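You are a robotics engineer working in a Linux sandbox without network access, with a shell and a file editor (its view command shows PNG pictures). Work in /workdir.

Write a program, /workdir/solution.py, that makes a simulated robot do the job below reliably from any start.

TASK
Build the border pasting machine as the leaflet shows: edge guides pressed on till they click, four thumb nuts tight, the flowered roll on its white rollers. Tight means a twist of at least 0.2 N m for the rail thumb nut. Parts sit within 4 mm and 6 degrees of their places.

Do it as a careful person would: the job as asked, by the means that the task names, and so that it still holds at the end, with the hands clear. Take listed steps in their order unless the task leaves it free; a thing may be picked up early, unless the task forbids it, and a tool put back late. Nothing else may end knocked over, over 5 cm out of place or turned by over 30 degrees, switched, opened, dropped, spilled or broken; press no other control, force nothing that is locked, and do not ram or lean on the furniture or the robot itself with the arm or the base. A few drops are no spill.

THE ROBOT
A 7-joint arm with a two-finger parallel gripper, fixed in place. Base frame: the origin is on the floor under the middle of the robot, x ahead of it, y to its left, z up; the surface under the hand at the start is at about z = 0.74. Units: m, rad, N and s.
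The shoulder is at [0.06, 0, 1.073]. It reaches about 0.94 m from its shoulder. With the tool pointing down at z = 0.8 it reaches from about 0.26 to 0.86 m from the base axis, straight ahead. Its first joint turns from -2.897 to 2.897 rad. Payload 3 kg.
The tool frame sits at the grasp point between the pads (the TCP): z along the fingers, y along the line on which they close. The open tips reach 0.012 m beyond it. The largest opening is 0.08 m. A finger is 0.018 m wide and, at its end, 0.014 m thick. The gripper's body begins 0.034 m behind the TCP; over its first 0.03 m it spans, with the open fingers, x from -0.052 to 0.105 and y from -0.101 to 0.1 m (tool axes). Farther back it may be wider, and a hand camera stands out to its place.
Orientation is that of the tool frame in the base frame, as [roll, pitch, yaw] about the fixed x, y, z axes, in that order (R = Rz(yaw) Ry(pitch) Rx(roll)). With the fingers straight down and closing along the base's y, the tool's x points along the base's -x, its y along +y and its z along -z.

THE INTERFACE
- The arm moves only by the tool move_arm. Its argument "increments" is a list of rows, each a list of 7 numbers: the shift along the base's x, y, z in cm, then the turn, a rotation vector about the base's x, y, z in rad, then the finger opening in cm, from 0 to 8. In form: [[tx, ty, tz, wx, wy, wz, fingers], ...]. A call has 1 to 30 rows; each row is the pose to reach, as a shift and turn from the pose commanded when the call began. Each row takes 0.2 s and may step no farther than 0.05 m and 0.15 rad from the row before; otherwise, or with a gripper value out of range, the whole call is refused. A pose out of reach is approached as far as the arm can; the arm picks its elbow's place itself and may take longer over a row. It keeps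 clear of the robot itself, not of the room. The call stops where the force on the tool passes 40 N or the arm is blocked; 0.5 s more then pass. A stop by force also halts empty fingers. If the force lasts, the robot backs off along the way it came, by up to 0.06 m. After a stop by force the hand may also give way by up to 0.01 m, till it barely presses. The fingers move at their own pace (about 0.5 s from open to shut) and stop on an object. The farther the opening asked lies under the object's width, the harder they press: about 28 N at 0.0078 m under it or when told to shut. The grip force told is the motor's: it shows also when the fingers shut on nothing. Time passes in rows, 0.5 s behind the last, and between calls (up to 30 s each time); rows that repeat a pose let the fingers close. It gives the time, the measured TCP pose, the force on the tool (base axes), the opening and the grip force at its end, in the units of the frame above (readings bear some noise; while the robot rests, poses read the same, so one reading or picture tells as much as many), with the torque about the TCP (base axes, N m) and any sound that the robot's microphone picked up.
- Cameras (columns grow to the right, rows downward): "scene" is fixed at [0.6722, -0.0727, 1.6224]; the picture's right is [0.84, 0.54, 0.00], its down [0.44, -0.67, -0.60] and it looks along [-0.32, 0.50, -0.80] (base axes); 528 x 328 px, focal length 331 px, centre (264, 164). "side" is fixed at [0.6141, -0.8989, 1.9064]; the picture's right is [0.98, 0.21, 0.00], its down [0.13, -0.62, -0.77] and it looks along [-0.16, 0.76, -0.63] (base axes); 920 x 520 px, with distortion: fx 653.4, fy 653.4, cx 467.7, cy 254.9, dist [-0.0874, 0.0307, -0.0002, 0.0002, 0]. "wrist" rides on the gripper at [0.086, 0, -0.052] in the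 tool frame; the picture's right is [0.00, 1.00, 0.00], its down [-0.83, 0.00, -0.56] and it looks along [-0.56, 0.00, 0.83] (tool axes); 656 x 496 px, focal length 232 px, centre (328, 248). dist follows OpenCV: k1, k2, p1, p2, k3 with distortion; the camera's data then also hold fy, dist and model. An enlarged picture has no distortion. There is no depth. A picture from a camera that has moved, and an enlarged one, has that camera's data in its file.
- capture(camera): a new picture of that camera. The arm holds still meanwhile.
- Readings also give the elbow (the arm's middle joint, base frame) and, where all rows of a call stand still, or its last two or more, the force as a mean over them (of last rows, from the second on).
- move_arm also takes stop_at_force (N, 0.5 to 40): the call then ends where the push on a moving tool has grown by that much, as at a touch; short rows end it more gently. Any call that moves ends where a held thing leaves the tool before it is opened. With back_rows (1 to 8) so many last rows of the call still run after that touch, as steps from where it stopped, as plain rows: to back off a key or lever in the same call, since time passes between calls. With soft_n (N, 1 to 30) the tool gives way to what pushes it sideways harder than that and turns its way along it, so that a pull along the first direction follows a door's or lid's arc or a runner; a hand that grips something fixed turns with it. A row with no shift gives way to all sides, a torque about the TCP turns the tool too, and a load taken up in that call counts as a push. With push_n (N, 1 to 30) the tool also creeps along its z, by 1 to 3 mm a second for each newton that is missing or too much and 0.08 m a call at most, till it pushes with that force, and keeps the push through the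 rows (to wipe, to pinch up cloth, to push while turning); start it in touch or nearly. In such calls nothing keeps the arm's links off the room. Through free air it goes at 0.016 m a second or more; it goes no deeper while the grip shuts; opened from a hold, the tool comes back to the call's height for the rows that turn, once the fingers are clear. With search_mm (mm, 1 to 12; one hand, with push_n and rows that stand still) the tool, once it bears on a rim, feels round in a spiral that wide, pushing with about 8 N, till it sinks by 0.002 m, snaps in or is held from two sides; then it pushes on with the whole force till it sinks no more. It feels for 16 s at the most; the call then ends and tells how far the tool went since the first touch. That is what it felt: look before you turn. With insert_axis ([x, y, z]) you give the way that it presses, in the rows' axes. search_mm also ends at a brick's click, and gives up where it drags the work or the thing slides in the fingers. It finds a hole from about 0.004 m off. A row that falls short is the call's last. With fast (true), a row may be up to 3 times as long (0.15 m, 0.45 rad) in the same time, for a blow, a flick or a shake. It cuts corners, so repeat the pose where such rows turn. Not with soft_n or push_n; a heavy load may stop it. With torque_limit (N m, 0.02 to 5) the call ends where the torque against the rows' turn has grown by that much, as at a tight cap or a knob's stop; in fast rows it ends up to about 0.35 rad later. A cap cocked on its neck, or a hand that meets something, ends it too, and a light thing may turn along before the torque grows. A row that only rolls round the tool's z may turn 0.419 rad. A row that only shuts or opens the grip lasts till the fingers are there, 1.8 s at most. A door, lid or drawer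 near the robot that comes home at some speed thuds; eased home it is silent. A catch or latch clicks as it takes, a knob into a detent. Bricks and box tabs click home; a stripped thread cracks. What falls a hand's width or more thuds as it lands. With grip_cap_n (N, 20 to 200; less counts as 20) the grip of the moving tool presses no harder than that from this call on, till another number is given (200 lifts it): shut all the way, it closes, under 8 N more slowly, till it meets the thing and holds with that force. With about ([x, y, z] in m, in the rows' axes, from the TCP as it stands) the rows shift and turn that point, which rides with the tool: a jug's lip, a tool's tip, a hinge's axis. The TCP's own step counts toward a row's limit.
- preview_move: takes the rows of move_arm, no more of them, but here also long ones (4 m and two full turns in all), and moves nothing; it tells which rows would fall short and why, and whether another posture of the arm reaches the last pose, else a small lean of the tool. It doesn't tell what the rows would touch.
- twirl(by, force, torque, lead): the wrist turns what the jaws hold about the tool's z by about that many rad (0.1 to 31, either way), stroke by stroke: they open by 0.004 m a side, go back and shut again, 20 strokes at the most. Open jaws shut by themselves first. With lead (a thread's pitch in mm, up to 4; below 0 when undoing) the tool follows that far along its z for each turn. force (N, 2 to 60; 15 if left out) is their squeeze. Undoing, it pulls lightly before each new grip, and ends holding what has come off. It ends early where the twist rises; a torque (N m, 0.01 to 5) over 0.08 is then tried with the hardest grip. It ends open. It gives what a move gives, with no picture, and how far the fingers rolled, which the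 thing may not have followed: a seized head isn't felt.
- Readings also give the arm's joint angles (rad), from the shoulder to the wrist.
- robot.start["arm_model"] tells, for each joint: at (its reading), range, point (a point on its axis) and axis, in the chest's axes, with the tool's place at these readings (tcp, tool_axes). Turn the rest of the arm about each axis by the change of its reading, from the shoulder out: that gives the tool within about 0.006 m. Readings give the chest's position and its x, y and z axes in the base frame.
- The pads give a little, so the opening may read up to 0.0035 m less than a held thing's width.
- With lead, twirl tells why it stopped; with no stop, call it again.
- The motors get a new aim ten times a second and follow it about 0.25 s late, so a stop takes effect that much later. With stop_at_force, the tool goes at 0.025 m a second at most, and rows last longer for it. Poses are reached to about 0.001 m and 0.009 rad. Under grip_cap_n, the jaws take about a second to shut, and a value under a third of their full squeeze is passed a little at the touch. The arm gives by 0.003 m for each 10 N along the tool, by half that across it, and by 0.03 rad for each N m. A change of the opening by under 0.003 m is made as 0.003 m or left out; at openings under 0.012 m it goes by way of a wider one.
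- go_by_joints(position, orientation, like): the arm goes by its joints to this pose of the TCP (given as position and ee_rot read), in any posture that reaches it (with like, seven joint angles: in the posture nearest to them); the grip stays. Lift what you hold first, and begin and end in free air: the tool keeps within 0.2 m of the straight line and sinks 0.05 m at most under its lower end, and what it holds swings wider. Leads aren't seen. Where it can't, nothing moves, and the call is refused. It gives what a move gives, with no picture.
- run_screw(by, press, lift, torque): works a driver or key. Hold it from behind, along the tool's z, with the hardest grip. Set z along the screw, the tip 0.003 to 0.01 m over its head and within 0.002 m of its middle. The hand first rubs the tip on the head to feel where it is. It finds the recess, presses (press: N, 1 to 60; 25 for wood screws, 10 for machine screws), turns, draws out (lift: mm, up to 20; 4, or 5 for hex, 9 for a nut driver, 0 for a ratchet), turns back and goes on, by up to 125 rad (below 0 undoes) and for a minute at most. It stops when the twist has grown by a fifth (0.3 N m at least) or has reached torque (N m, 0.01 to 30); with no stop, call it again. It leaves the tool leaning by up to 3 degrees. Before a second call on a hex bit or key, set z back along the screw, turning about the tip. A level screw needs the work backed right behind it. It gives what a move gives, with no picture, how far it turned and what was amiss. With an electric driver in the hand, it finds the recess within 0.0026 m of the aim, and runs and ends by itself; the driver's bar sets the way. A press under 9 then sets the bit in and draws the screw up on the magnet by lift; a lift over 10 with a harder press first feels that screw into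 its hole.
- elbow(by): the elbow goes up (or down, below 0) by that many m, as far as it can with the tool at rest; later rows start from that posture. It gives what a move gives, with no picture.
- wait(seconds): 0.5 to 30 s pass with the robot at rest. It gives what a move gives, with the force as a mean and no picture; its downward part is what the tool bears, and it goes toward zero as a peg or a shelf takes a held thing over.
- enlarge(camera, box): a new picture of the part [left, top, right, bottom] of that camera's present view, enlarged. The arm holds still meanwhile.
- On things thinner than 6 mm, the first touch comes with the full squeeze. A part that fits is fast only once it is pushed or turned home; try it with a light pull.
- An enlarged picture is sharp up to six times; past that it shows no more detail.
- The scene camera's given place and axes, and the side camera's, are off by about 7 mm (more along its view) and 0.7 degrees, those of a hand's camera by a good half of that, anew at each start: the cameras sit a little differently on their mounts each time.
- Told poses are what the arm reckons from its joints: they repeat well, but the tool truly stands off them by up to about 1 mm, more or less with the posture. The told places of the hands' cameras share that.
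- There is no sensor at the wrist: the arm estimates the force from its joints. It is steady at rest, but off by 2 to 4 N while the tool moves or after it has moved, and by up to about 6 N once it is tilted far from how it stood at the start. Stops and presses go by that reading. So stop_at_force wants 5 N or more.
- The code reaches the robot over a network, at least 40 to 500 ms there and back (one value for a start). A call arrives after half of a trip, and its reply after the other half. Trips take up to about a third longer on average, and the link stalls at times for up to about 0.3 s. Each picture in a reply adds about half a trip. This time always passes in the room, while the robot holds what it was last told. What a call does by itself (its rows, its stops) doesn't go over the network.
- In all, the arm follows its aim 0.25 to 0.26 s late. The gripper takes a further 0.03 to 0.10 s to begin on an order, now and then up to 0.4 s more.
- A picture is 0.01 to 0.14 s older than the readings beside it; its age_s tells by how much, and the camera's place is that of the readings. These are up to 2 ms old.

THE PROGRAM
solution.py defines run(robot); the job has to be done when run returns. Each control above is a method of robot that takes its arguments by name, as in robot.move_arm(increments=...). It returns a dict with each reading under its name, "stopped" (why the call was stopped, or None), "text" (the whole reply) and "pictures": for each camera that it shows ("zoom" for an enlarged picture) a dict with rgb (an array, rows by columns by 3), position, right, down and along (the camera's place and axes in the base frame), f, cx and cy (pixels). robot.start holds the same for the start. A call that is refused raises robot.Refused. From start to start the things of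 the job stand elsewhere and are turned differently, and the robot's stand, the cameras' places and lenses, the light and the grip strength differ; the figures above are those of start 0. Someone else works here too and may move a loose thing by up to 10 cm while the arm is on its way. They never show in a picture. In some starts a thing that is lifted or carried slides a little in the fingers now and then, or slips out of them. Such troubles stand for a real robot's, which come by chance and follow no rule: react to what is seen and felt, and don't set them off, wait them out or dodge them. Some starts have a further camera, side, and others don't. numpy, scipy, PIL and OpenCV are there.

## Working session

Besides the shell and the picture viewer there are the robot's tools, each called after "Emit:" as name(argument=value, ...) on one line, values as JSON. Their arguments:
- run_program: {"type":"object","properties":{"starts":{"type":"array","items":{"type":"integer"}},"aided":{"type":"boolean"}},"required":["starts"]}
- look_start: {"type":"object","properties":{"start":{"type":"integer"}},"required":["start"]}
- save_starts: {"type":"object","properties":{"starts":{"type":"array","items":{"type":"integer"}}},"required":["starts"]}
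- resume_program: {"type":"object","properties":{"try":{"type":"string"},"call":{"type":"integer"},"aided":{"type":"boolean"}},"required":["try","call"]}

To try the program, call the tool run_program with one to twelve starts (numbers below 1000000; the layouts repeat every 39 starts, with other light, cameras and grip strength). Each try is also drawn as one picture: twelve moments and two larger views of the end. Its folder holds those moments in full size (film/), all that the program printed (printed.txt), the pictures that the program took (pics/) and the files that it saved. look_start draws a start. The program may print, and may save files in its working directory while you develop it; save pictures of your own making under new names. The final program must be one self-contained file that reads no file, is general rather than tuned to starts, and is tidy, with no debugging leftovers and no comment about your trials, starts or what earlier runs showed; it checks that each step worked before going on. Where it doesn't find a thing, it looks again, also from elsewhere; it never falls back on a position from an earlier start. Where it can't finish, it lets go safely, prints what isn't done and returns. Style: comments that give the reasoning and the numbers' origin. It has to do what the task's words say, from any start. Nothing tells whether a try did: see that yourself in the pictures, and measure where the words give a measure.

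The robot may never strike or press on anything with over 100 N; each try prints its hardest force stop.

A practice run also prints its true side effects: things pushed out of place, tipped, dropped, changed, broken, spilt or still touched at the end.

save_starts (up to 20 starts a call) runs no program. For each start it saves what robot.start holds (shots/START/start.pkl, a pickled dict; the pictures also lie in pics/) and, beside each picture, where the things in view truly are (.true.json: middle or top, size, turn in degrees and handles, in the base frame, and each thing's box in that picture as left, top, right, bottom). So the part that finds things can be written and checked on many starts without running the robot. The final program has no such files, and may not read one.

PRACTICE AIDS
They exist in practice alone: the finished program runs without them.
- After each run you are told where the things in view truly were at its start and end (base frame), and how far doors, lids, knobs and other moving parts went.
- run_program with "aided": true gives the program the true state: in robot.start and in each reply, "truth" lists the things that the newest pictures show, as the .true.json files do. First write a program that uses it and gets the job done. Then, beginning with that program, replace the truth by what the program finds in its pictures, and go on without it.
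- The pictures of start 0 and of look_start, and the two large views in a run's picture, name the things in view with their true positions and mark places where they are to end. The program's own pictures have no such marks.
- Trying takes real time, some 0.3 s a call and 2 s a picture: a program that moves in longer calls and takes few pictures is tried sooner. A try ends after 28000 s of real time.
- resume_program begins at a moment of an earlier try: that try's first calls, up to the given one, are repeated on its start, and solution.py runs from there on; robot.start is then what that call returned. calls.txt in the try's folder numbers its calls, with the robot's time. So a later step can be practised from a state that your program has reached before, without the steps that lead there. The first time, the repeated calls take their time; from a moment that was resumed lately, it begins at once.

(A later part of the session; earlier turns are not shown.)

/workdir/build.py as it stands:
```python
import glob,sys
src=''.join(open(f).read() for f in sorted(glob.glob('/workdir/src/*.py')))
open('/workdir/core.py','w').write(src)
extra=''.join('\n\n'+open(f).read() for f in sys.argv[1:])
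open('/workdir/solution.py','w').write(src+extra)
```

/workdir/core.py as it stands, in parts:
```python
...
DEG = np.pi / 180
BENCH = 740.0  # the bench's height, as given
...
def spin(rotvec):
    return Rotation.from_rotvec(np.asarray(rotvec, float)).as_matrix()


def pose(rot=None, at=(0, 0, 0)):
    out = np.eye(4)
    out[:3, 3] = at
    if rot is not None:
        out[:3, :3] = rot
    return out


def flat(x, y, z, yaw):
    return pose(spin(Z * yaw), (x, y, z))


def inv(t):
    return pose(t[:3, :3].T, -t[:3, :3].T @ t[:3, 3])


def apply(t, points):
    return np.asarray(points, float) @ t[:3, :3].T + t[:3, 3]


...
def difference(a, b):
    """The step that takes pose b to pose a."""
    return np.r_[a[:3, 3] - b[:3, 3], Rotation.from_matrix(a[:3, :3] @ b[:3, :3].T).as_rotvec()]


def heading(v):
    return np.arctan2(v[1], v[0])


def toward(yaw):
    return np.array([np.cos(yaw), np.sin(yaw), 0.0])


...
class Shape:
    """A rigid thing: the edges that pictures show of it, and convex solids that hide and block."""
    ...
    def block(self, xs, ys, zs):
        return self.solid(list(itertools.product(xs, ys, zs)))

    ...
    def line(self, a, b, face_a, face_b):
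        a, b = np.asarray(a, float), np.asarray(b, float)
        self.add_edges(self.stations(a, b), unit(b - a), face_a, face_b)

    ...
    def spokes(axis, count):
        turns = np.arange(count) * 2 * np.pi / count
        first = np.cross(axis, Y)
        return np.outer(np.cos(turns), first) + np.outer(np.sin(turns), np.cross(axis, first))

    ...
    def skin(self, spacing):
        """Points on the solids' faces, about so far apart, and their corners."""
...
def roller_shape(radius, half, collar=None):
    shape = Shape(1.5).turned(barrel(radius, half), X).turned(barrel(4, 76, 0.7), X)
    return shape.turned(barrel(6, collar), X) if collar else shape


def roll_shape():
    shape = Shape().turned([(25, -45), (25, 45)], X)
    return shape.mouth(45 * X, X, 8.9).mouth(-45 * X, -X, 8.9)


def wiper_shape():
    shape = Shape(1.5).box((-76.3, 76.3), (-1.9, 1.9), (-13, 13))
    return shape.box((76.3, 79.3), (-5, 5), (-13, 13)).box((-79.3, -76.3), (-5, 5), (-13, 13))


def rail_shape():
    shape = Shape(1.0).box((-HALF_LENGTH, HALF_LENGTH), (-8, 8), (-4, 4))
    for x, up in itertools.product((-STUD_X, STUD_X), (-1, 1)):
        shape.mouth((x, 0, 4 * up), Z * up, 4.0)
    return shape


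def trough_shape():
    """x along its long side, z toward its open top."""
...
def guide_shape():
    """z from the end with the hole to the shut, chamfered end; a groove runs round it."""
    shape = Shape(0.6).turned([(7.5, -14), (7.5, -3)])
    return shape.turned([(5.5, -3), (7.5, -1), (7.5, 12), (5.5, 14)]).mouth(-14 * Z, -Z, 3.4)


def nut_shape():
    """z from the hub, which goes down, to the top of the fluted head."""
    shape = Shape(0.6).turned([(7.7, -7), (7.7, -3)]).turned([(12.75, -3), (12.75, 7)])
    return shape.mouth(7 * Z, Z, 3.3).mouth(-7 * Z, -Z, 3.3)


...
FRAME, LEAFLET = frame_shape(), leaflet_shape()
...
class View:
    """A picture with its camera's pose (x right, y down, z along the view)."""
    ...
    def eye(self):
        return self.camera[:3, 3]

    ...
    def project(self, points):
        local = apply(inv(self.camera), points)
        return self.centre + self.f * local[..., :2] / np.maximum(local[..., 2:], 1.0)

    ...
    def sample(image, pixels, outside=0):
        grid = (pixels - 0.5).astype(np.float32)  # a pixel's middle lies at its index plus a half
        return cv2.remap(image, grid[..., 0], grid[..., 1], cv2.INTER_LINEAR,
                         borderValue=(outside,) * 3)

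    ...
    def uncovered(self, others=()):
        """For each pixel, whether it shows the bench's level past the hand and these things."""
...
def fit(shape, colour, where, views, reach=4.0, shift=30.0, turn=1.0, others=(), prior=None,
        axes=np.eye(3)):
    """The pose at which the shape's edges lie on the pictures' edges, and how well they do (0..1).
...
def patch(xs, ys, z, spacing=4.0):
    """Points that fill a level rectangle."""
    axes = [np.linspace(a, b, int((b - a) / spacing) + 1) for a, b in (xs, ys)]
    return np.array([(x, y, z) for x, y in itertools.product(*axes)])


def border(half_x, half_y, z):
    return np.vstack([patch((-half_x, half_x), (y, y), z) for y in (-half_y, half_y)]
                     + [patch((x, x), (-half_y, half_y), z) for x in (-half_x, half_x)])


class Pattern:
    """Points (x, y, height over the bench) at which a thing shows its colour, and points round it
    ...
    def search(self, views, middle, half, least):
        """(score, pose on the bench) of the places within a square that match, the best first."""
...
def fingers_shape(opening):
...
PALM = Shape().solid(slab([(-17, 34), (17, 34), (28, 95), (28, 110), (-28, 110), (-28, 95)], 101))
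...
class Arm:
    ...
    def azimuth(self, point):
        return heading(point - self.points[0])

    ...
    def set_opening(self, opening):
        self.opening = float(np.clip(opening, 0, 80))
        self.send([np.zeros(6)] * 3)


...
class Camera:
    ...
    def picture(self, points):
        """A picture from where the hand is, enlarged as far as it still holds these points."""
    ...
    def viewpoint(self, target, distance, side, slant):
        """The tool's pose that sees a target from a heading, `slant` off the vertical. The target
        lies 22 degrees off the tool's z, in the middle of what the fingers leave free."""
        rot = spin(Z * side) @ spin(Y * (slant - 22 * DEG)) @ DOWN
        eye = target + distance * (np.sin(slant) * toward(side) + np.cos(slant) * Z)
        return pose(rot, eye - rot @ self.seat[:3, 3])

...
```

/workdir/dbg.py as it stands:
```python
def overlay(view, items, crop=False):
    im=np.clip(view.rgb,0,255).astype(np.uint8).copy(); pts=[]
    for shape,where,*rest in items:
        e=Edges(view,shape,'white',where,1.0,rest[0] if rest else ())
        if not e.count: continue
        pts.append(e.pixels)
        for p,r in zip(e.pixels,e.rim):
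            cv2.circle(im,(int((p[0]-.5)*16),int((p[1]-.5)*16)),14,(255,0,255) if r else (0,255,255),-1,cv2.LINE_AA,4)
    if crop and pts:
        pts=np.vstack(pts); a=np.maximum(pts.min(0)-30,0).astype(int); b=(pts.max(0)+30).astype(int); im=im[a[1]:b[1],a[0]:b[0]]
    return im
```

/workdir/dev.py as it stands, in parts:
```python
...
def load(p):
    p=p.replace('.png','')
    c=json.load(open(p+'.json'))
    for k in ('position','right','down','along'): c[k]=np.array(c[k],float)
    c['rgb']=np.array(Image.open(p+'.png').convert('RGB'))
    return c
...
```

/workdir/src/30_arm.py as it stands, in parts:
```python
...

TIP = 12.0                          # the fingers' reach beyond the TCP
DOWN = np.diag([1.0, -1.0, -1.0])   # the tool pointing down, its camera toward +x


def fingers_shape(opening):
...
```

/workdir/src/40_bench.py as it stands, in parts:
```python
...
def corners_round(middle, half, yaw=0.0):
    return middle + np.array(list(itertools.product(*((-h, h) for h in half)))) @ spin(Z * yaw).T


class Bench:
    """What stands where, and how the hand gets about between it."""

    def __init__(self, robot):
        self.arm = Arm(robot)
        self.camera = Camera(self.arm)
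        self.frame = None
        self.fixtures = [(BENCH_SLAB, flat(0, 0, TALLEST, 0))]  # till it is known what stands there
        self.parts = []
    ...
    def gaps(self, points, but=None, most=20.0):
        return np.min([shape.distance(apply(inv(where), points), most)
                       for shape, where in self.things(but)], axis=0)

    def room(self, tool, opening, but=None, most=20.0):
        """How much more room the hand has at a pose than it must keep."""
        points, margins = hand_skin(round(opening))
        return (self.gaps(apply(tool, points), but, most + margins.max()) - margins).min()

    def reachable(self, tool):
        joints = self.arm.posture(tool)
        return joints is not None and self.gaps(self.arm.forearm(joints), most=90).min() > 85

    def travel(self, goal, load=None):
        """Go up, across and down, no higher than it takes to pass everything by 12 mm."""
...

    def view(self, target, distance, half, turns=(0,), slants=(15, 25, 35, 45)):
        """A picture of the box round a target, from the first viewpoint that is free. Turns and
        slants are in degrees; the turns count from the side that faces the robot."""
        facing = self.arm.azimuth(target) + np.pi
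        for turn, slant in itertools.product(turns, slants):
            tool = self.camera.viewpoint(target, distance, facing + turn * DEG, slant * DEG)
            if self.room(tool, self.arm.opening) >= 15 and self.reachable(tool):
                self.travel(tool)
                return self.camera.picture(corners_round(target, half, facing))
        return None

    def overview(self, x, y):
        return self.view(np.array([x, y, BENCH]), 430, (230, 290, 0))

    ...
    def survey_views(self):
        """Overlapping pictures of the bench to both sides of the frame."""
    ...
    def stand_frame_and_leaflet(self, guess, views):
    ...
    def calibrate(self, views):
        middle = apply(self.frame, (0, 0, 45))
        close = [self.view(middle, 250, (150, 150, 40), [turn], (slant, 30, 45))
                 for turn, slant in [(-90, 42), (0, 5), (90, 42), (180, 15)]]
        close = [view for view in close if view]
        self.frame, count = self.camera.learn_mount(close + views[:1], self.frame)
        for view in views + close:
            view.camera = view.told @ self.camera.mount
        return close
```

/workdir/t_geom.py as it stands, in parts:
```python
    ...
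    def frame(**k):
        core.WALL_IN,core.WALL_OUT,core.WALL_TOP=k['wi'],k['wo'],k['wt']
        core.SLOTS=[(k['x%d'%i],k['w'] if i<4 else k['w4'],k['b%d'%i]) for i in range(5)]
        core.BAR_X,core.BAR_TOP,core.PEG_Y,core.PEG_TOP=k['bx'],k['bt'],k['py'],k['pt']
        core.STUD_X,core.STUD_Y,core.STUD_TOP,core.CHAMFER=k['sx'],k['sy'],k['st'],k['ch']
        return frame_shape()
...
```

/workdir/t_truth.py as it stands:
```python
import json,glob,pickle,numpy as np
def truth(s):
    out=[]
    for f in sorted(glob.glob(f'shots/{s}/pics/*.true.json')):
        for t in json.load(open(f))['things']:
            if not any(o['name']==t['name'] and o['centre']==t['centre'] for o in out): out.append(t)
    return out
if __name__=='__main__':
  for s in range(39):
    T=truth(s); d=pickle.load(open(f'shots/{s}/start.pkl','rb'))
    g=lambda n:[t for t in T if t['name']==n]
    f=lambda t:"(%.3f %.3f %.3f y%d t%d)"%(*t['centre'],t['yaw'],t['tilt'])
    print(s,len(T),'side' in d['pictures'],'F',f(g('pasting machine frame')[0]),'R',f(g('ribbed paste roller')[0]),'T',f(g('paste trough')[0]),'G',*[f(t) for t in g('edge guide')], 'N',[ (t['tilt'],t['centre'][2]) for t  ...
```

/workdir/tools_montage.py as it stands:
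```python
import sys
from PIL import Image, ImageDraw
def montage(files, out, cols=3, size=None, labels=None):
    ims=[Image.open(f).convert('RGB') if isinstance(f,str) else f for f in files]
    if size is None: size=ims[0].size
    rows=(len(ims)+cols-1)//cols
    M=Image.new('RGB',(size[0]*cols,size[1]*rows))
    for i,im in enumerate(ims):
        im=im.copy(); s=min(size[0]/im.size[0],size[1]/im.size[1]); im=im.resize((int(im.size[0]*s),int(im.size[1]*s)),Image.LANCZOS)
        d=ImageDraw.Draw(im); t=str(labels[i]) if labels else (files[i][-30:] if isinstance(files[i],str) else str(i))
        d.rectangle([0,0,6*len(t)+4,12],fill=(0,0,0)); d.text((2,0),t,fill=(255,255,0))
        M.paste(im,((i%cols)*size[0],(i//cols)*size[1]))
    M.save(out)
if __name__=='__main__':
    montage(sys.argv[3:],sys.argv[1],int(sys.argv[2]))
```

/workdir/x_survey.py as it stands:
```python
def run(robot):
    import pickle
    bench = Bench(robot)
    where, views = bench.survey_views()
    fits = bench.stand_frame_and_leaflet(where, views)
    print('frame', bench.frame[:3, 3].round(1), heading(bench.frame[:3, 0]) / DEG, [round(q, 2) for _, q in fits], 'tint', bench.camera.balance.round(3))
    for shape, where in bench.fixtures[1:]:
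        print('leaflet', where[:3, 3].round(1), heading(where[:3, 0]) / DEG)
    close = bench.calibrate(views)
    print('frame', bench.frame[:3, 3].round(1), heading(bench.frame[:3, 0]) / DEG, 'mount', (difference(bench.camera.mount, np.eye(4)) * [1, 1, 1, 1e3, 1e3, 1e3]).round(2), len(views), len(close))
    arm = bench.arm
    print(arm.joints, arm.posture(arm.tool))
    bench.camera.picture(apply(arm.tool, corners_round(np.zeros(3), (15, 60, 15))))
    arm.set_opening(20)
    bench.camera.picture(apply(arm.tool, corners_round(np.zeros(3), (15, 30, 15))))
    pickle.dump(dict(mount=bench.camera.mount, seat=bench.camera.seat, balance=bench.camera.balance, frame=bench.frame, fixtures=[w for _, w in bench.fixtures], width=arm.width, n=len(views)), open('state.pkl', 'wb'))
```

Emit:
run_program(starts=[0,14,36])

```text
start 0: the program ran to its end; ended at 60 s after 29 calls; force stops 0; side effects: none; picture: runs/008_start0/film.png
truly, at the start (base frame, m): pasting machine frame middle [0.293, 0.471, 0.789], turned -155.0 degrees; ribbed paste roller middle [0.001, 0.736, 0.776], turned -48.0 degrees; press roller middle [0.039, 0.692, 0.764], turned -48.0 degrees; idler roller middle [0.071, 0.657, 0.762], turned -48.0 degrees; idler roller middle [0.102, 0.622, 0.762], turned -48.0 degrees; wiper bar middle [0.134, 0.586, 0.764], turned -48.0 degrees; flowered border roll middle [0.134, 0.804, 0.773], turned -48.0 degrees; paste trough middle [0.628, 0.282, 0.76], turned 103.0 degrees; keeper rail middle [0.462, 0.23, 0.76], turned -42.0 degrees; keeper rail middle [0.491, 0.262, 0.76], turned -42.0 degrees; edge guide middle [0.25, 0.658, 0.755], turned 175.0 degrees; edge guide middle [0.143, 0.546, 0.751], turned 0.0 degrees; rail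 thumb nut middle [0.551, 0.42, 0.755], turned 40.0 degrees; rail thumb nut middle [0.407, 0.213, 0.755], turned -42.0 degrees; rail thumb nut middle [0.449, 0.156, 0.755], turned 101.0 degrees; rail thumb nut middle [0.509, 0.107, 0.755], turned 117.0 degrees
truly, at the end (base frame, m): pasting machine frame middle [0.293, 0.471, 0.789], turned -155.0 degrees; ribbed paste roller middle [0.001, 0.736, 0.776], turned -48.0 degrees; press roller middle [0.039, 0.692, 0.764], turned -48.0 degrees; idler roller middle [0.071, 0.657, 0.762], turned -48.0 degrees; idler roller middle [0.102, 0.622, 0.762], turned -48.0 degrees; wiper bar middle [0.134, 0.586, 0.764], turned -48.0 degrees; flowered border roll middle [0.134, 0.804, 0.773], turned -48.0 degrees; paste trough middle [0.628, 0.282, 0.76], turned 103.0 degrees; keeper rail middle [0.462, 0.23, 0.76], turned -42.0 degrees; keeper rail middle [0.491, 0.262, 0.76], turned -42.0 degrees; edge guide middle [0.25, 0.658, 0.755], turned 175.0 degrees; edge guide middle [0.143, 0.546, 0.751], turned 0.0 degrees; rail thumb nut middle [0.551, 0.42, 0.755], turned 40.0 degrees; rail thumb nut middle [0.407, 0.213, 0.755], turned -42.0 degrees; rail thumb nut middle [0.449, 0.156, 0.755], turned 101.0 degrees; rail thumb nut middle [0.509, 0.107, 0.755], turned 117.0 degrees
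frame [289.6 474.1 738.4] -154.99769358271766 [0.53, 0.77] tint [1.032 1.    0.953]
leaflet [594.2 643.1 738.8] -38.808212879581475
frame [293.9 470.9 739.8] -155.11114838922214 mount [-1.47 -0.02 -1.3   0.84 -9.3  -0.7 ] 9 4
[ 4.730e-01  2.000e-03  6.460e-01  2.409e+00  0.000e+00  6.110e-01
 -3.142e+00] [ 1.11883298e+00 -5.53699792e-04  0.00000000e+00  2.41062194e+00
  4.29221870e-04  6.11726631e-01 -3.14264463e+00]

start 14: the program ran to its end; ended at 59 s after 29 calls; force stops 0; side effects: none; picture: runs/008_start14/film.png
truly, at the start (base frame, m): pasting machine frame middle [0.519, 0.549, 0.789], turned -46.0 degrees; ribbed paste roller middle [0.183, 0.774, 0.776], turned -44.0 degrees; press roller middle [0.225, 0.734, 0.764], turned -44.0 degrees; idler roller middle [0.26, 0.701, 0.762], turned -44.0 degrees; idler roller middle [0.293, 0.669, 0.762], turned -44.0 degrees; wiper bar middle [0.328, 0.636, 0.764], turned -44.0 degrees; flowered border roll middle [0.311, 0.853, 0.773], turned -44.0 degrees; paste trough middle [0.824, 0.387, 0.76], turned -175.0 degrees; keeper rail middle [0.654, 0.278, 0.76], turned -45.0 degrees; keeper rail middle [0.685, 0.309, 0.76], turned -45.0 degrees; edge guide middle [0.41, 0.675, 0.754], turned -44.0 degrees; edge guide middle [0.324, 0.779, 0.755], turned -138.0 degrees; rail thumb nut middle [0.63, 0.425, 0.755], turned -111.0 degrees; rail thumb nut middle [0.692, 0.37, 0.755], turned -132.0 degrees; rail thumb nut middle [0.64, 0.222, 0.755], turned -45.0 degrees; rail thumb nut middle [0.547, 0.321, 0.755], turned 86.0 degrees
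truly, at the end (base frame, m): pasting machine frame middle [0.519, 0.549, 0.789], turned -46.0 degrees; ribbed paste roller middle [0.183, 0.774, 0.776], turned -44.0 degrees; press roller middle [0.225, 0.734, 0.764], turned -44.0 degrees; idler roller middle [0.26, 0.701, 0.762], turned -44.0 degrees; idler roller middle [0.293, 0.669, 0.762], turned -44.0 degrees; wiper bar middle [0.328, 0.636, 0.764], turned -44.0 degrees; flowered border roll middle [0.311, 0.853, 0.773], turned -44.0 degrees; paste trough middle [0.824, 0.387, 0.76], turned -175.0 degrees; keeper rail middle [0.654, 0.278, 0.76], turned -45.0 degrees; keeper rail middle [0.685, 0.309, 0.76], turned -45.0 degrees; edge guide middle [0.41, 0.675, 0.754], turned -44.0 degrees; edge guide middle [0.324, 0.779, 0.755], turned -138.0 degrees; rail thumb nut middle [0.63, 0.425, 0.755], turned -111.0 degrees; rail thumb nut middle [0.692, 0.37, 0.755], turned -132.0 degrees; rail thumb nut middle [0.64, 0.222, 0.755], turned -45.0 degrees; rail thumb nut middle [0.547, 0.321, 0.755], turned 86.0 degrees
frame [517.7 550.2 735.1] -46.1376733079225 [0.52, 0.73] tint [1.002 1.    1.007]
leaflet [620.5 819.1 741.3] -36.2067271758288
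frame [517.2 550.1 740.4] -45.84523036221346 mount [-2.29  1.4  -5.07 -4.08  5.89 -1.  ] 9 4
[ 0.429  0.572  0.529  1.67  -0.361  0.864 -2.932] [ 0.87563156  0.50754685  0.          1.6817958   0.00492879  0.8256843
 -3.14637842]

start 36: the program ran to its end; ended at 61 s after 29 calls; force stops 0; side effects: none; picture: runs/008_start36/film.png
truly, at the start (base frame, m): pasting machine frame middle [0.265, 0.377, 0.789], turned 134.0 degrees; ribbed paste roller middle [0.001, 0.667, 0.776], turned -47.0 degrees; press roller middle [0.041, 0.625, 0.764], turned -47.0 degrees; idler roller middle [0.074, 0.59, 0.762], turned -47.0 degrees; idler roller middle [0.105, 0.557, 0.762], turned -47.0 degrees; wiper bar middle [0.138, 0.522, 0.764], turned -47.0 degrees; flowered border roll middle [0.133, 0.739, 0.773], turned -47.0 degrees; paste trough middle [0.591, 0.281, 0.76], turned -140.0 degrees; keeper rail middle [0.467, 0.166, 0.76], turned -50.0 degrees; keeper rail middle [0.5, 0.193, 0.76], turned -50.0 degrees; edge guide middle [0.154, 0.49, 0.752], turned -19.0 degrees; edge guide middle [0.087, 0.785, 0.755], turned 133.0 degrees; rail thumb nut middle [0.337, 0.194, 0.751], turned -155.0 degrees; rail thumb nut middle [0.621, 0.152, 0.755], turned -173.0 degrees; rail thumb nut middle [0.464, 0.306, 0.755], turned -134.0 degrees; rail thumb nut middle [0.446, 0.088, 0.755], turned 88.0 degrees
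truly, at the end (base frame, m): pasting machine frame middle [0.265, 0.377, 0.789], turned 134.0 degrees; ribbed paste roller middle [0.001, 0.667, 0.776], turned -47.0 degrees; press roller middle [0.041, 0.625, 0.764], turned -47.0 degrees; idler roller middle [0.074, 0.59, 0.762], turned -47.0 degrees; idler roller middle [0.105, 0.557, 0.762], turned -47.0 degrees; wiper bar middle [0.138, 0.522, 0.764], turned -47.0 degrees; flowered border roll middle [0.133, 0.739, 0.773], turned -47.0 degrees; paste trough middle [0.591, 0.281, 0.76], turned -140.0 degrees; keeper rail middle [0.467, 0.166, 0.76], turned -50.0 degrees; keeper rail middle [0.5, 0.193, 0.76], turned -50.0 degrees; edge guide middle [0.154, 0.49, 0.752], turned -19.0 degrees; edge guide middle [0.087, 0.785, 0.755], turned 133.0 degrees; rail thumb nut middle [0.337, 0.194, 0.751], turned -155.0 degrees; rail thumb nut middle [0.621, 0.152, 0.755], turned -173.0 degrees; rail thumb nut middle [0.464, 0.306, 0.755], turned -134.0 degrees; rail thumb nut middle [0.446, 0.088, 0.755], turned 88.0 degrees
frame [265.2 375.5 741. ] 134.59331697681742 [0.76, 0.49] tint [0.967 1.    1.063]
leaflet [477.7 705.7 743.9] -51.201018955639825
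frame [263.6 376.3 740.2] 134.4436983806872 mount [ 1.08 -0.06  0.72  1.98  0.07  1.65] 9 4
[ 0.688 -0.316  0.407  2.726  0.216  0.597 -3.299] [ 1.06723258e+00 -2.93802083e-01  0.00000000e+00  2.72944718e+00
  1.34842682e-03  5.87127744e-01 -3.14547736e+00]
```

```bash
cd /workdir; ls runs
```

```text
003_start0
004_start0
005_start0
006_start0
007_start0
008_start0
008_start14
008_start36
```

```bash
cd /workdir && ls runs/008_start14 runs/008_start14/pics | tr '\n' ' '; python -c "
from tools_montage import montage
import glob
montage(sorted(glob.glob('runs/008_start14/pics/*_zoom.png')),'v/a1.png',5,size=(328,248))
montage([f for s in (0,14,36) for f in sorted(glob.glob('runs/008_start%d/pics/*_zoom.png'%s))[-2:]],'v/a2.png',2,size=(656,400))
"
```

```text
runs/008_start14: calls.txt film film.png pics printed.txt solution.py state.pkl  runs/008_start14/pics: 000_scene.json 000_scene.png 000_side.json 000_side.png 000_wrist.json 000_wrist.png 003_zoom.json 003_zoom.png 005_zoom.json 005_zoom.png 008_zoom.json 008_zoom.png 010_zoom.json 010_zoom.png 013_zoom.json 013_zoom.png 015_zoom.json 015_zoom.png 018_zoom.json 018_zoom.png 020_zoom.json 020_zoom.png 023_zoom.json 023_zoom.png 026_zoom.json 026_zoom.png 029_zoom.json 029_zoom.png 032_zoom.json 032_zoom.png 035_zoom.json 035_zoom.png 036_zoom.json 036_zoom.png 038_zoom.json 038_zoom.png 
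```

View /workdir/v/a1.png

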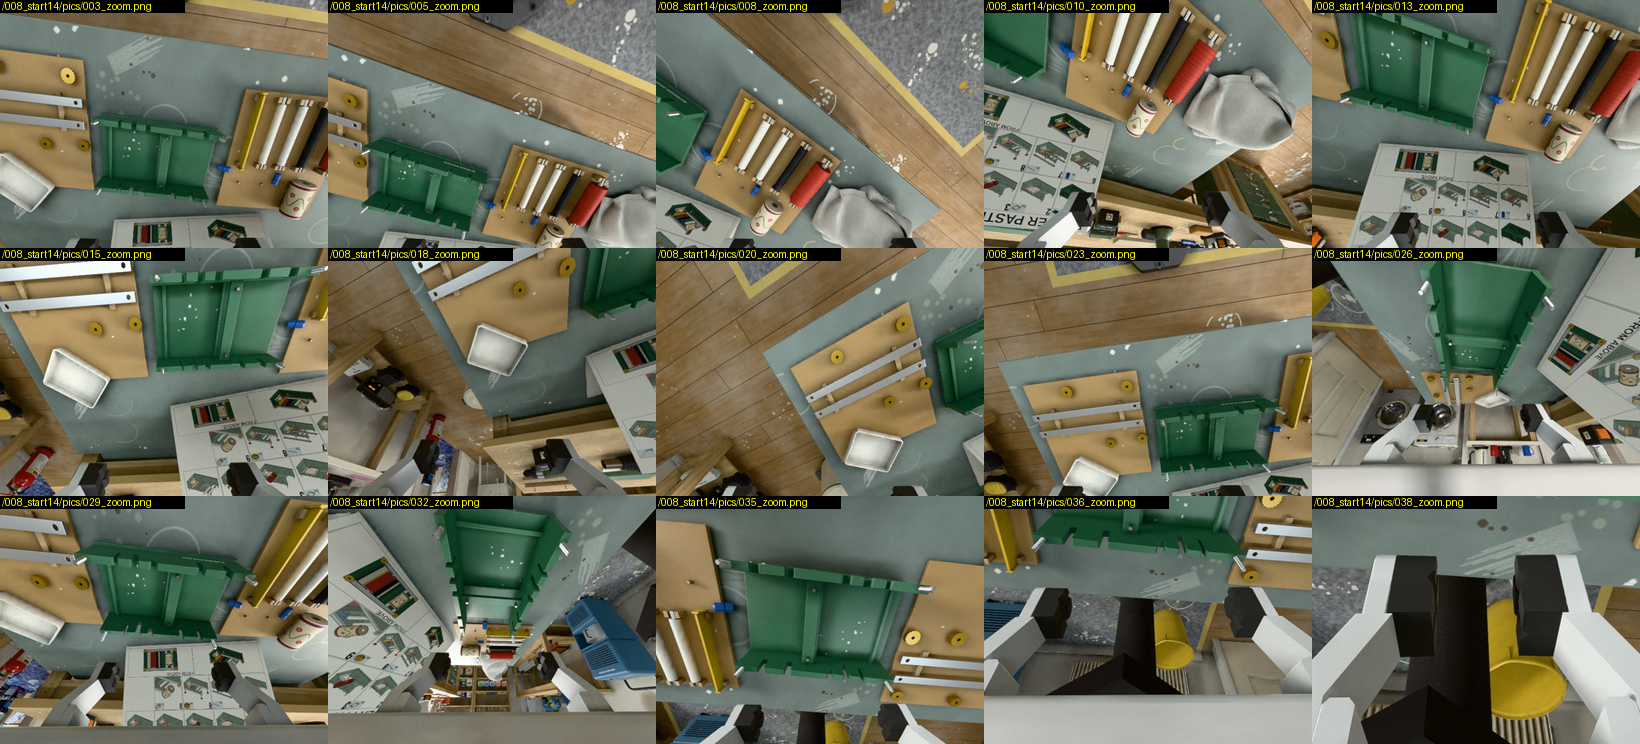

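View /workdir/v/a2.png

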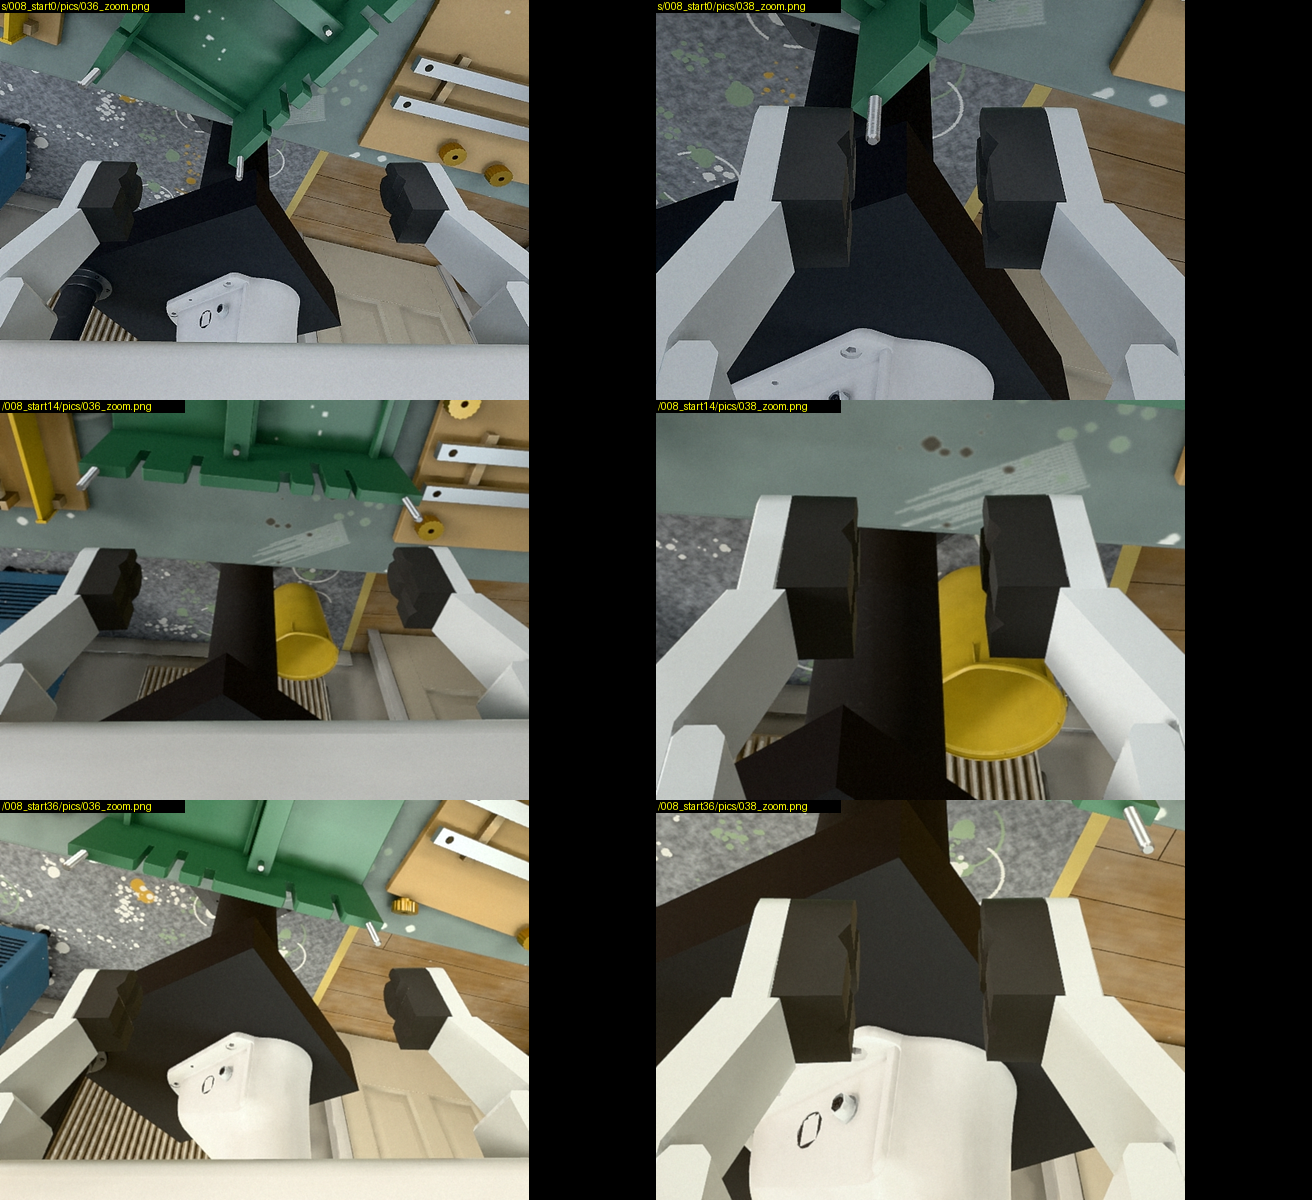

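```bash
cd /workdir && cat > devrun.py <<'E'
from core import *
import core,dev,time,glob,pickle
from PIL import Image
from tools_montage import montage
exec(open('dbg.py').read())
def load_run(d):
    st=pickle.load(open(d+'/state.pkl','rb')); vs=[]
    for f in sorted(glob.glob(d+'/pics/*_zoom.png')):
        v=View(dev.load(f),st['mount'],st['balance']); v.tool=v.told@inv(st['seat']); v.name=f
        v.screens=[(fingers_shape(80),v.tool),(PALM,v.tool)]; vs.append(v)
    return st,vs
E
cat > t_pad.py <<'E'
from devrun import *
import sys
def pads(w,x=9,t=9.3,t2=7.6,z0=-6,z1=12,tw=14.5):
    s=Shape(0.6)
    for k in (-1,1):
        s.line((x,k*(w/2+t),z0),(x,k*(w/2+t2),z1),X,k*Y)
        s.line((x,k*(w/2+1),z0),(x,k*(w/2+t),z0),X,-Z)
        s.line((x,k*(w/2+1),z1),(x,k*(w/2+12),z1),X,Z)
        s.line((-x,k*(w/2+1),z0),(-x,k*(w/2+t),z0),-Z,-X)
        s.line((x,k*(w/2+t),z0),(-x,k*(w/2+t),z0),-Z,k*Y)
    return s.block((-1,1),(-1,1),(-90,-89))
ims=[]
for d in sys.argv[1:]:
    st,vs=load_run(d)
    for v,w in zip(vs[-2:],(80,st['width'])):
        v.screens=[]
        T,q=fit(pads(w),'black',v.tool,[v],3,turn=1e-4)
        print(d,round(w,1),apply(inv(v.tool),T[:3,3]).round(2),round(q,2))
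        ims.append(Image.fromarray(overlay(v,[(pads(w),T)],True)))
montage(ims[:6],'v/a1.png',2,size=(656,300))
E
python t_pad.py runs/008_start*
```

```text
runs/008_start0 80 [-1.04  0.07  0.32] 0.44
runs/008_start0 20.4 [-6.41  0.09  3.3 ] 0.57
runs/008_start14 80 [1.67 0.42 0.88] 0.35
runs/008_start14 19.6 [-6.37  0.51  4.01] 0.47
runs/008_start36 80 [ 1.7  -0.58  0.61] 0.48
runs/008_start36 19.6 [0.49 0.26 0.37] 0.51
```

View /workdir/v/a1.png

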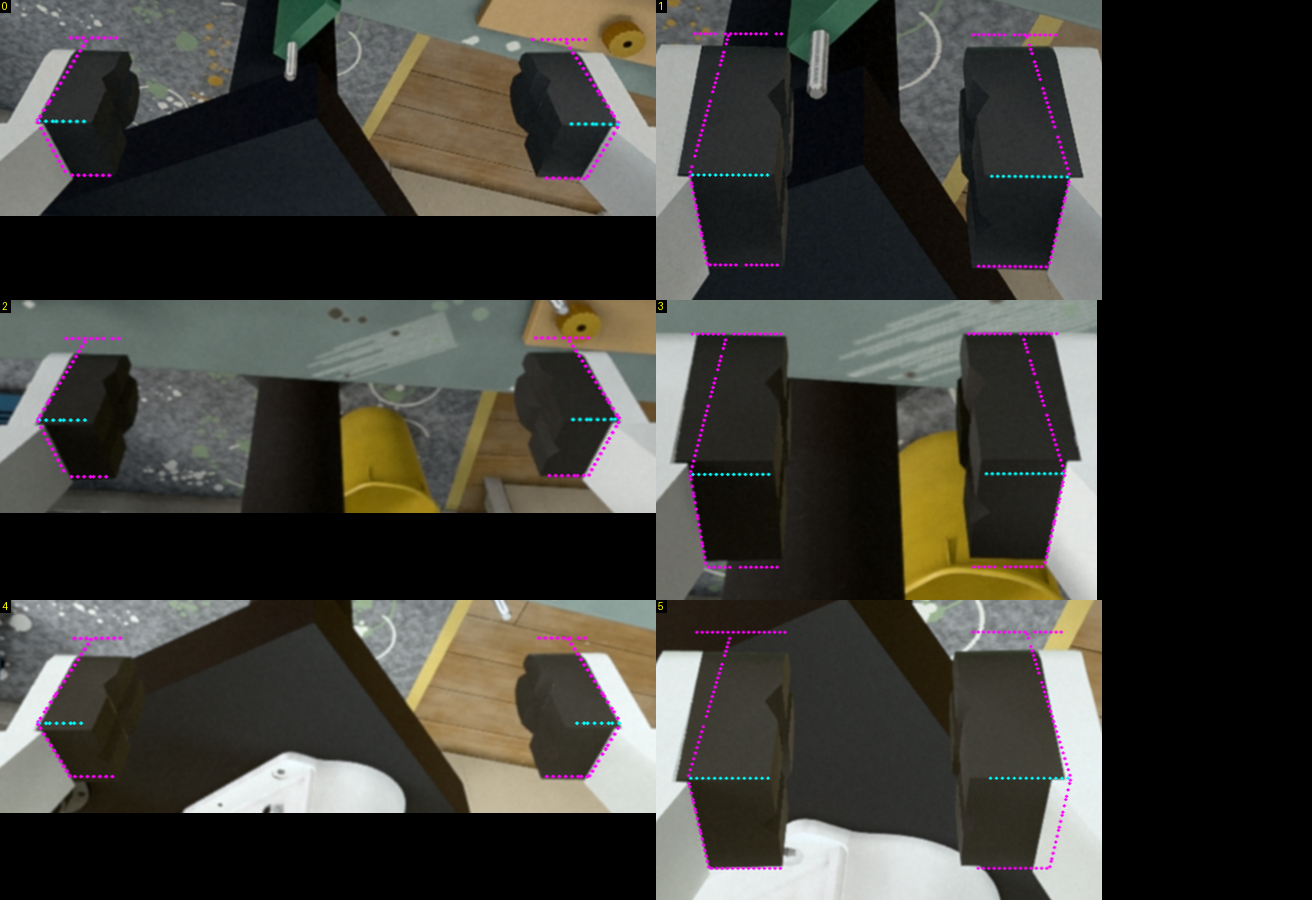

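```bash
cd /workdir && cat > t_pad.py <<'E'
from devrun import *
import sys
ims=[]
for d in sys.argv[1:]:
    st,vs=load_run(d); v=vs[-1]; w=st['width']
    ys=np.arange(-30,30,.1); zs=np.arange(16,-12,-.1); G=np.stack(np.meshgrid(ys,zs),-1)
    P=apply(v.tool,np.dstack([np.full(G.shape[:2],9.),G])); im=v.sample(v.rgb,v.project(P)); g=im.sum(2)
    out=[]
    for k in (-1,1):
        cols=(k*ys>w/2+9.5)&(k*ys<w/2+12.5); prof=np.abs(np.gradient(g[:,cols].mean(1))); prof[zs<6]=0; out.append(zs[prof.argmax()])
    for k in (-1,1):
        rows=(zs>-3)&(zs<6); prof=k*np.gradient(g[rows].mean(0)); prof[k*ys<w/2+4]=0; prof[k*ys>w/2+12]=0; out.append(ys[prof.argmax()])
    print(d,'tip z %.1f %.1f  y mid %.2f half-w/2 %.2f'%(out[0],out[1],(out[2]+out[3])/2,(out[3]-out[2]-w)/2), (difference(st['mount'],np.eye(4))*[1,1,1,1e3,1e3,1e3]).round(1))
E
python t_pad.py runs/008_start*
```

```text
runs/008_start0 tip z 8.5 8.4  y mid 0.00 half-w/2 9.00 [-1.5 -0.  -1.3  0.8 -9.3 -0.7]
runs/008_start14 tip z 10.7 10.8  y mid 0.35 half-w/2 9.65 [-2.3  1.4 -5.1 -4.1  5.9 -1. ]
runs/008_start36 tip z 10.0 10.1  y mid -0.65 half-w/2 9.75 [ 1.1 -0.1  0.7  2.   0.1  1.6]
```

```bash
cd /workdir && cat > src/28_kinds.py <<'E'


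# ---------------------------------------------------------------- kinds of parts

TIP = 12.0                          # the fingers' reach beyond the TCP
DOWN = np.diag([1.0, -1.0, -1.0])   # the tool pointing down, its camera toward +x
HALF_TURN = flat(0, 0, 0, np.pi)
ON_SIDE = spin(Y * np.pi / 2)       # lays a part's z along x


class Grip:
    """The tool's pose in a part's axes, the width between the pads, and how second-rate it is."""

    def __init__(self, tool, width, cost):
        self.tool, self.width, self.cost = tool, width, cost


def pinches(places, width, depths, leans=(0, 8, -8, 16, -16, 25, -25)):
    """Grips from above that close along y; the first place and depth are the best. A depth is how
    far the tips reach past the place, a lean (degrees) lowers the camera's side."""
    grips = []
    for (i, place), (j, depth), lean in itertools.product(enumerate(places), enumerate(depths), leans):
        rot = spin(Y * lean * DEG) @ DOWN
        grips.append(Grip(pose(rot, place + (depth - TIP) * rot[:, 2]), width, 0.7 * i + j + abs(lean) / 8))
    return grips


class Kind:
    """`axis` is the one about which the part is round, if any. `sights` pairs the patterns by
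    which it is found with its poses over the pattern's place."""

    def __init__(self, name, count, shape, colour, axis, sights, grips):
        self.name, self.count, self.shape, self.colour, self.axis = name, count, shape, colour, axis
        self.sights, self.grips = sights, sorted(grips, key=lambda grip: grip.cost)
        self.skin = shape.skin(4.0)
        self.half = np.abs(self.skin).max(0)


def oblong(colour, inner, outer, z):
    return Pattern(colour, patch((-inner[0], inner[0]), (-inner[1], inner[1]), z, 3), border(*outer, z))


def rings(radii, z):
    return np.vstack([radius * Shape.spokes(Z, 24) + z * Z for radius in radii])


def along(*stations):
    return [station * X for station in stations]


def level(z, rot=None):
    return pose(rot, z * Z)


PASTE = Kind('paste roller', 1, roller_shape(21.9, 56, 63), 'red', X,
             [(oblong('red', (52, 17), (68, 31), 36), [level(36), level(26)])],
             pinches(along(0, 15, -15), 43.8, (12, 9, 6)))
PRESS = Kind('press roller', 1, roller_shape(10, 63), 'black', X,
             [(oblong('black', (59, 6), (70, 17), 22), [level(24), level(14)])],
             pinches(along(0, 15, -15), 20, (8, 6, 4.5)))
IDLER = Kind('white roller', 2, roller_shape(8, 63), 'white', X,
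             [(oblong('white', (59, 4), (82, 15), 21), [level(22), level(12)])],
             pinches(along(0, 15, -15), 16, (8, 6, 4.5)))
ROLL = Kind('flowered roll', 1, roll_shape(), 'cream', X,
            [(oblong('cream', (41, 19), (60, 35), 35), [level(33), level(25)])],
            pinches(along(0, 10, -10), 50, (12, 9, 6)))
WIPER = Kind('wiper', 1, wiper_shape(), 'yellow', None,
             [(oblong('yellow', (74, 1), (92, 14), 25), [level(24), level(15)]),
              (oblong('yellow', (74, 10), (88, 20), 11), [level(9, spin(X * np.pi / 2))])],
             pinches([13 * Z + x * X for x in (0, 15, -15)], 3.8, (12, 9, 6.5)))
RAIL = Kind('rail', 2, rail_shape(), 'white', None,
            [(oblong('white', (124, 4), (136, 14), 23), [level(20), level(10)])],
            pinches(along(28, 36, 45), 16, (3, 2), (0, 8, -8, 16)))
TROUGH = Kind('trough', 1, trough_shape(), 'white', None,
              [(oblong('white', (56, 44), (75, 63), 24), [level(20), level(14)])],
              pinches([(x, y, 12.5) for x in (10, 22, 0, 34) for y in (49.5, -49.5)], 3, (13, 10)))
GUIDE = Kind('edge guide', 2, guide_shape(), 'blue', Z,
             [(oblong('blue', (10, 4), (21, 15), 13), [level(13, ON_SIDE)])],
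             pinches([14 * Z], 15, (16, 13), (0,)))
NUT = Kind('thumb nut', 4, nut_shape(), 'brass', Z,
           [(Pattern('brass', rings((6, 8, 10), 16), rings((19, 22), 16), period=0), [level(13)])],
           pinches([2 * Z], 25.5, (7, 5), (0,)))
KINDS = [TROUGH, RAIL, IDLER, PASTE, PRESS, ROLL, WIPER, GUIDE, NUT]  # look-alikes: the larger first
E
python - <<'E'
s=open('/workdir/src/30_arm.py').read()
s=s.replace('''TIP = 12.0                          # the fingers' reach beyond the TCP
DOWN = np.diag([1.0, -1.0, -1.0])   # the tool pointing down, its camera toward +x

''','')
open('/workdir/src/30_arm.py','w').write(s)
E
python build.py x_survey.py && cat >> devrun.py <<'E'
from t_truth import truth
NAMES={'paste roller':'ribbed paste roller','press roller':'press roller','white roller':'idler roller','flowered roll':'flowered border roll','wiper':'wiper bar','rail':'keeper rail','trough':'paste trough','edge guide':'edge guide','thumb nut':'rail thumb nut'}
def true_of(d,kind): return [t for t in truth(int(d.split('start')[1].split('_')[0].strip('/'))%39) if t['name']==NAMES[kind.name]]
E
cat > t_det.py <<'E'
from devrun import *
import sys
for d in sys.argv[1:]:
    st,vs=load_run(d); vs=vs[:st['n']+4]; t=time.time()
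    for v in vs: v.uncovered([(FRAME,st['frame']),(LEAFLET,st['fixtures'][1])])
    line=[]
    for k in KINDS:
        T=np.array([t_['centre'] for t_ in true_of(d,k)])*1000
        f=sorted([s for p,_ in k.sights for s in p.search(vs,st['frame'][:3,3],520,.2)],key=lambda s:-s[0])
        good=[max([sc for sc,w in f if np.linalg.norm(w[:2,3]-c[:2])<8],default=0) for c in T]
        bad=[sc for sc,w in f if np.linalg.norm(w[:2,3]-T[:,:2],axis=1).min()>k.half.max()]
        line.append('%s %s|%s'%(k.name.split()[0],' '.join('%d'%(100*g) for g in good),' '.join('%d'%(100*g) for g in bad[:3])))
    print(d[-7:],'; '.join(line),'%.0fs'%(time.time()-t))
E
python t_det.py runs/008_start*
```

```text
_start0 trough 90|43 42 42; rail 92 91|75 70 61; white 94 94|95 95 93; paste 89|; press 91|55 52 48; flowered 0|68 62 61; wiper 87|56 52 38; edge 99 99|42; thumb 90 92 75 51|63 50 49 14s
start14 trough 81|37 37 36; rail 95 95|72 72 72; white 94 86|95 95 94; paste 91|; press 79|71 56 52; flowered 0|65 59 56; wiper 71|50 50 48; edge 96 92|36 32 26; thumb 83 85 90 85|50 47 47 13s
start36 trough 88|84 58 54; rail 92 92|73 72 72; white 93 93|93 92 90; paste 89|; press 53|66 32 30; flowered 73|76 73 71; wiper 76|47 45 45; edge 98 80|; thumb 91 73 94 74|63 55 47 13s
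```

```bash
cd /workdir && python - <<'E'
s=open('/workdir/src/40_bench.py').read()
a=s.index('    def view(self'); b=s.index('    def overview')
s=s[:a]+'''    def view(self, target, distances, half, turns=(0,), slants=(15, 25, 35, 45), but=None):
        """A picture of the box round a target, from the first viewpoint that is free and from which
        nothing `but` one part hides it. Turns and slants are in degrees; the turns count from the
        side that faces the robot."""
        facing = self.arm.azimuth(target) + np.pi
        for distance, turn, slant in itertools.product(distances, turns, slants):
            tool = self.camera.viewpoint(target, distance, facing + turn * DEG, slant * DEG)
            sight = np.linspace(target, apply(tool, self.camera.seat[:3, 3]), 40)[4:]
            if (self.room(tool, self.arm.opening) >= 15 and self.reachable(tool)
                    and (but is None or self.gaps(sight, but).min() > 3)):
                self.travel(tool)
                return self.camera.picture(corners_round(target, half, facing))
        return None

    def close_views(self, part):
        """Pictures of a part from two sides."""
        reach = np.linalg.norm(part.kind.half) + 8
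        distances, half = np.array([130, 180, 260]) + reach, (reach, reach, 0)
        sides = sorted([(-40, -75, -110, -10), (40, 75, 110, 150, 10)],
                       key=lambda turns: abs(turns[0] * DEG + self.arm.joints[6]))
        views = [self.view(part.pose[:3, 3], distances, half, turns, (35, 22, 45, 8), part) for turns in sides]
        return [view for view in views if view]

'''+s[b:]
s=s.replace("BENCH]), 430,","BENCH]), [430],").replace("self.view(middle, 250,","self.view(middle, [250],")
s=s.replace('''class Bench:''','''class Part:
    def __init__(self, kind, where):
        self.kind, self.pose = kind, where
        self.grip = None  # its pose in the tool's axes, while it is held


class Bench:''')
open('/workdir/src/40_bench.py','w').write(s)
E
cat > x_survey.py <<'E'
def run(robot):
    import pickle
    seen = {}
    class Spy:
        start = robot.start
        def __getattr__(self, name):
            def call(**k):
                r = getattr(robot, name)(**k)
                for t in r.get('truth', ()): seen[(t['name'], tuple(np.round(t['centre'], 2)))] = t
                return r
            return call
    bench = Bench(Spy())
    where, views = bench.survey_views()
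    fits = bench.stand_frame_and_leaflet(where, views)
    close = bench.calibrate(views)
    arm = bench.arm
    bench.overview(*(bench.frame[:2, 3] - 200 * toward(arm.azimuth(bench.frame[:3, 3]))[:2]))
    bench.camera.picture(apply(arm.tool, corners_round(np.zeros(3), (12, 58, 14))))
    arm.set_opening(0); arm.set_opening(0)
    bench.camera.picture(apply(arm.tool, corners_round(np.zeros(3), (12, 20, 14))))
    arm.set_opening(80)
    small = [(GUIDE if 'guide' in n else NUT, t) for (n, _), t in seen.items() if n in ('edge guide', 'rail thumb nut')]
    bench.fixtures.append((Shape().block((-2000, 2000), (-2000, 2000), (0, BENCH + 1)), np.eye(4)))
    for (n, _), t in seen.items():
        for k in (PASTE, ROLL, WIPER):
            if k.name.split()[0] in n and 'trough' not in n: bench.parts.append(Part(k, flat(*np.array(t['centre']) * 1000, (t['yaw'] + 90) * DEG)))
    looks = []
    for kind, t in sorted(small, key=lambda kt: heading(kt[1]['centre'])):
        part = Part(kind, pose(None, np.array(t['centre']) * 1000))
        looks.append((kind.name, t, len(bench.close_views(part))))
    print([round(q, 2) for _, q in fits], len(bench.fixtures), len(views), len(close), [n for _, _, n in looks], arm.joints[2])
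    pickle.dump(dict(mount=bench.camera.mount, seat=bench.camera.seat, balance=bench.camera.balance, frame=bench.frame, fixtures=[w for _, w in bench.fixtures], n=len(views), m=len(close), looks=looks, seen=list(seen.values())), open('state.pkl', 'wb'))
E
python build.py x_survey.py
```

```text
(no output)
```

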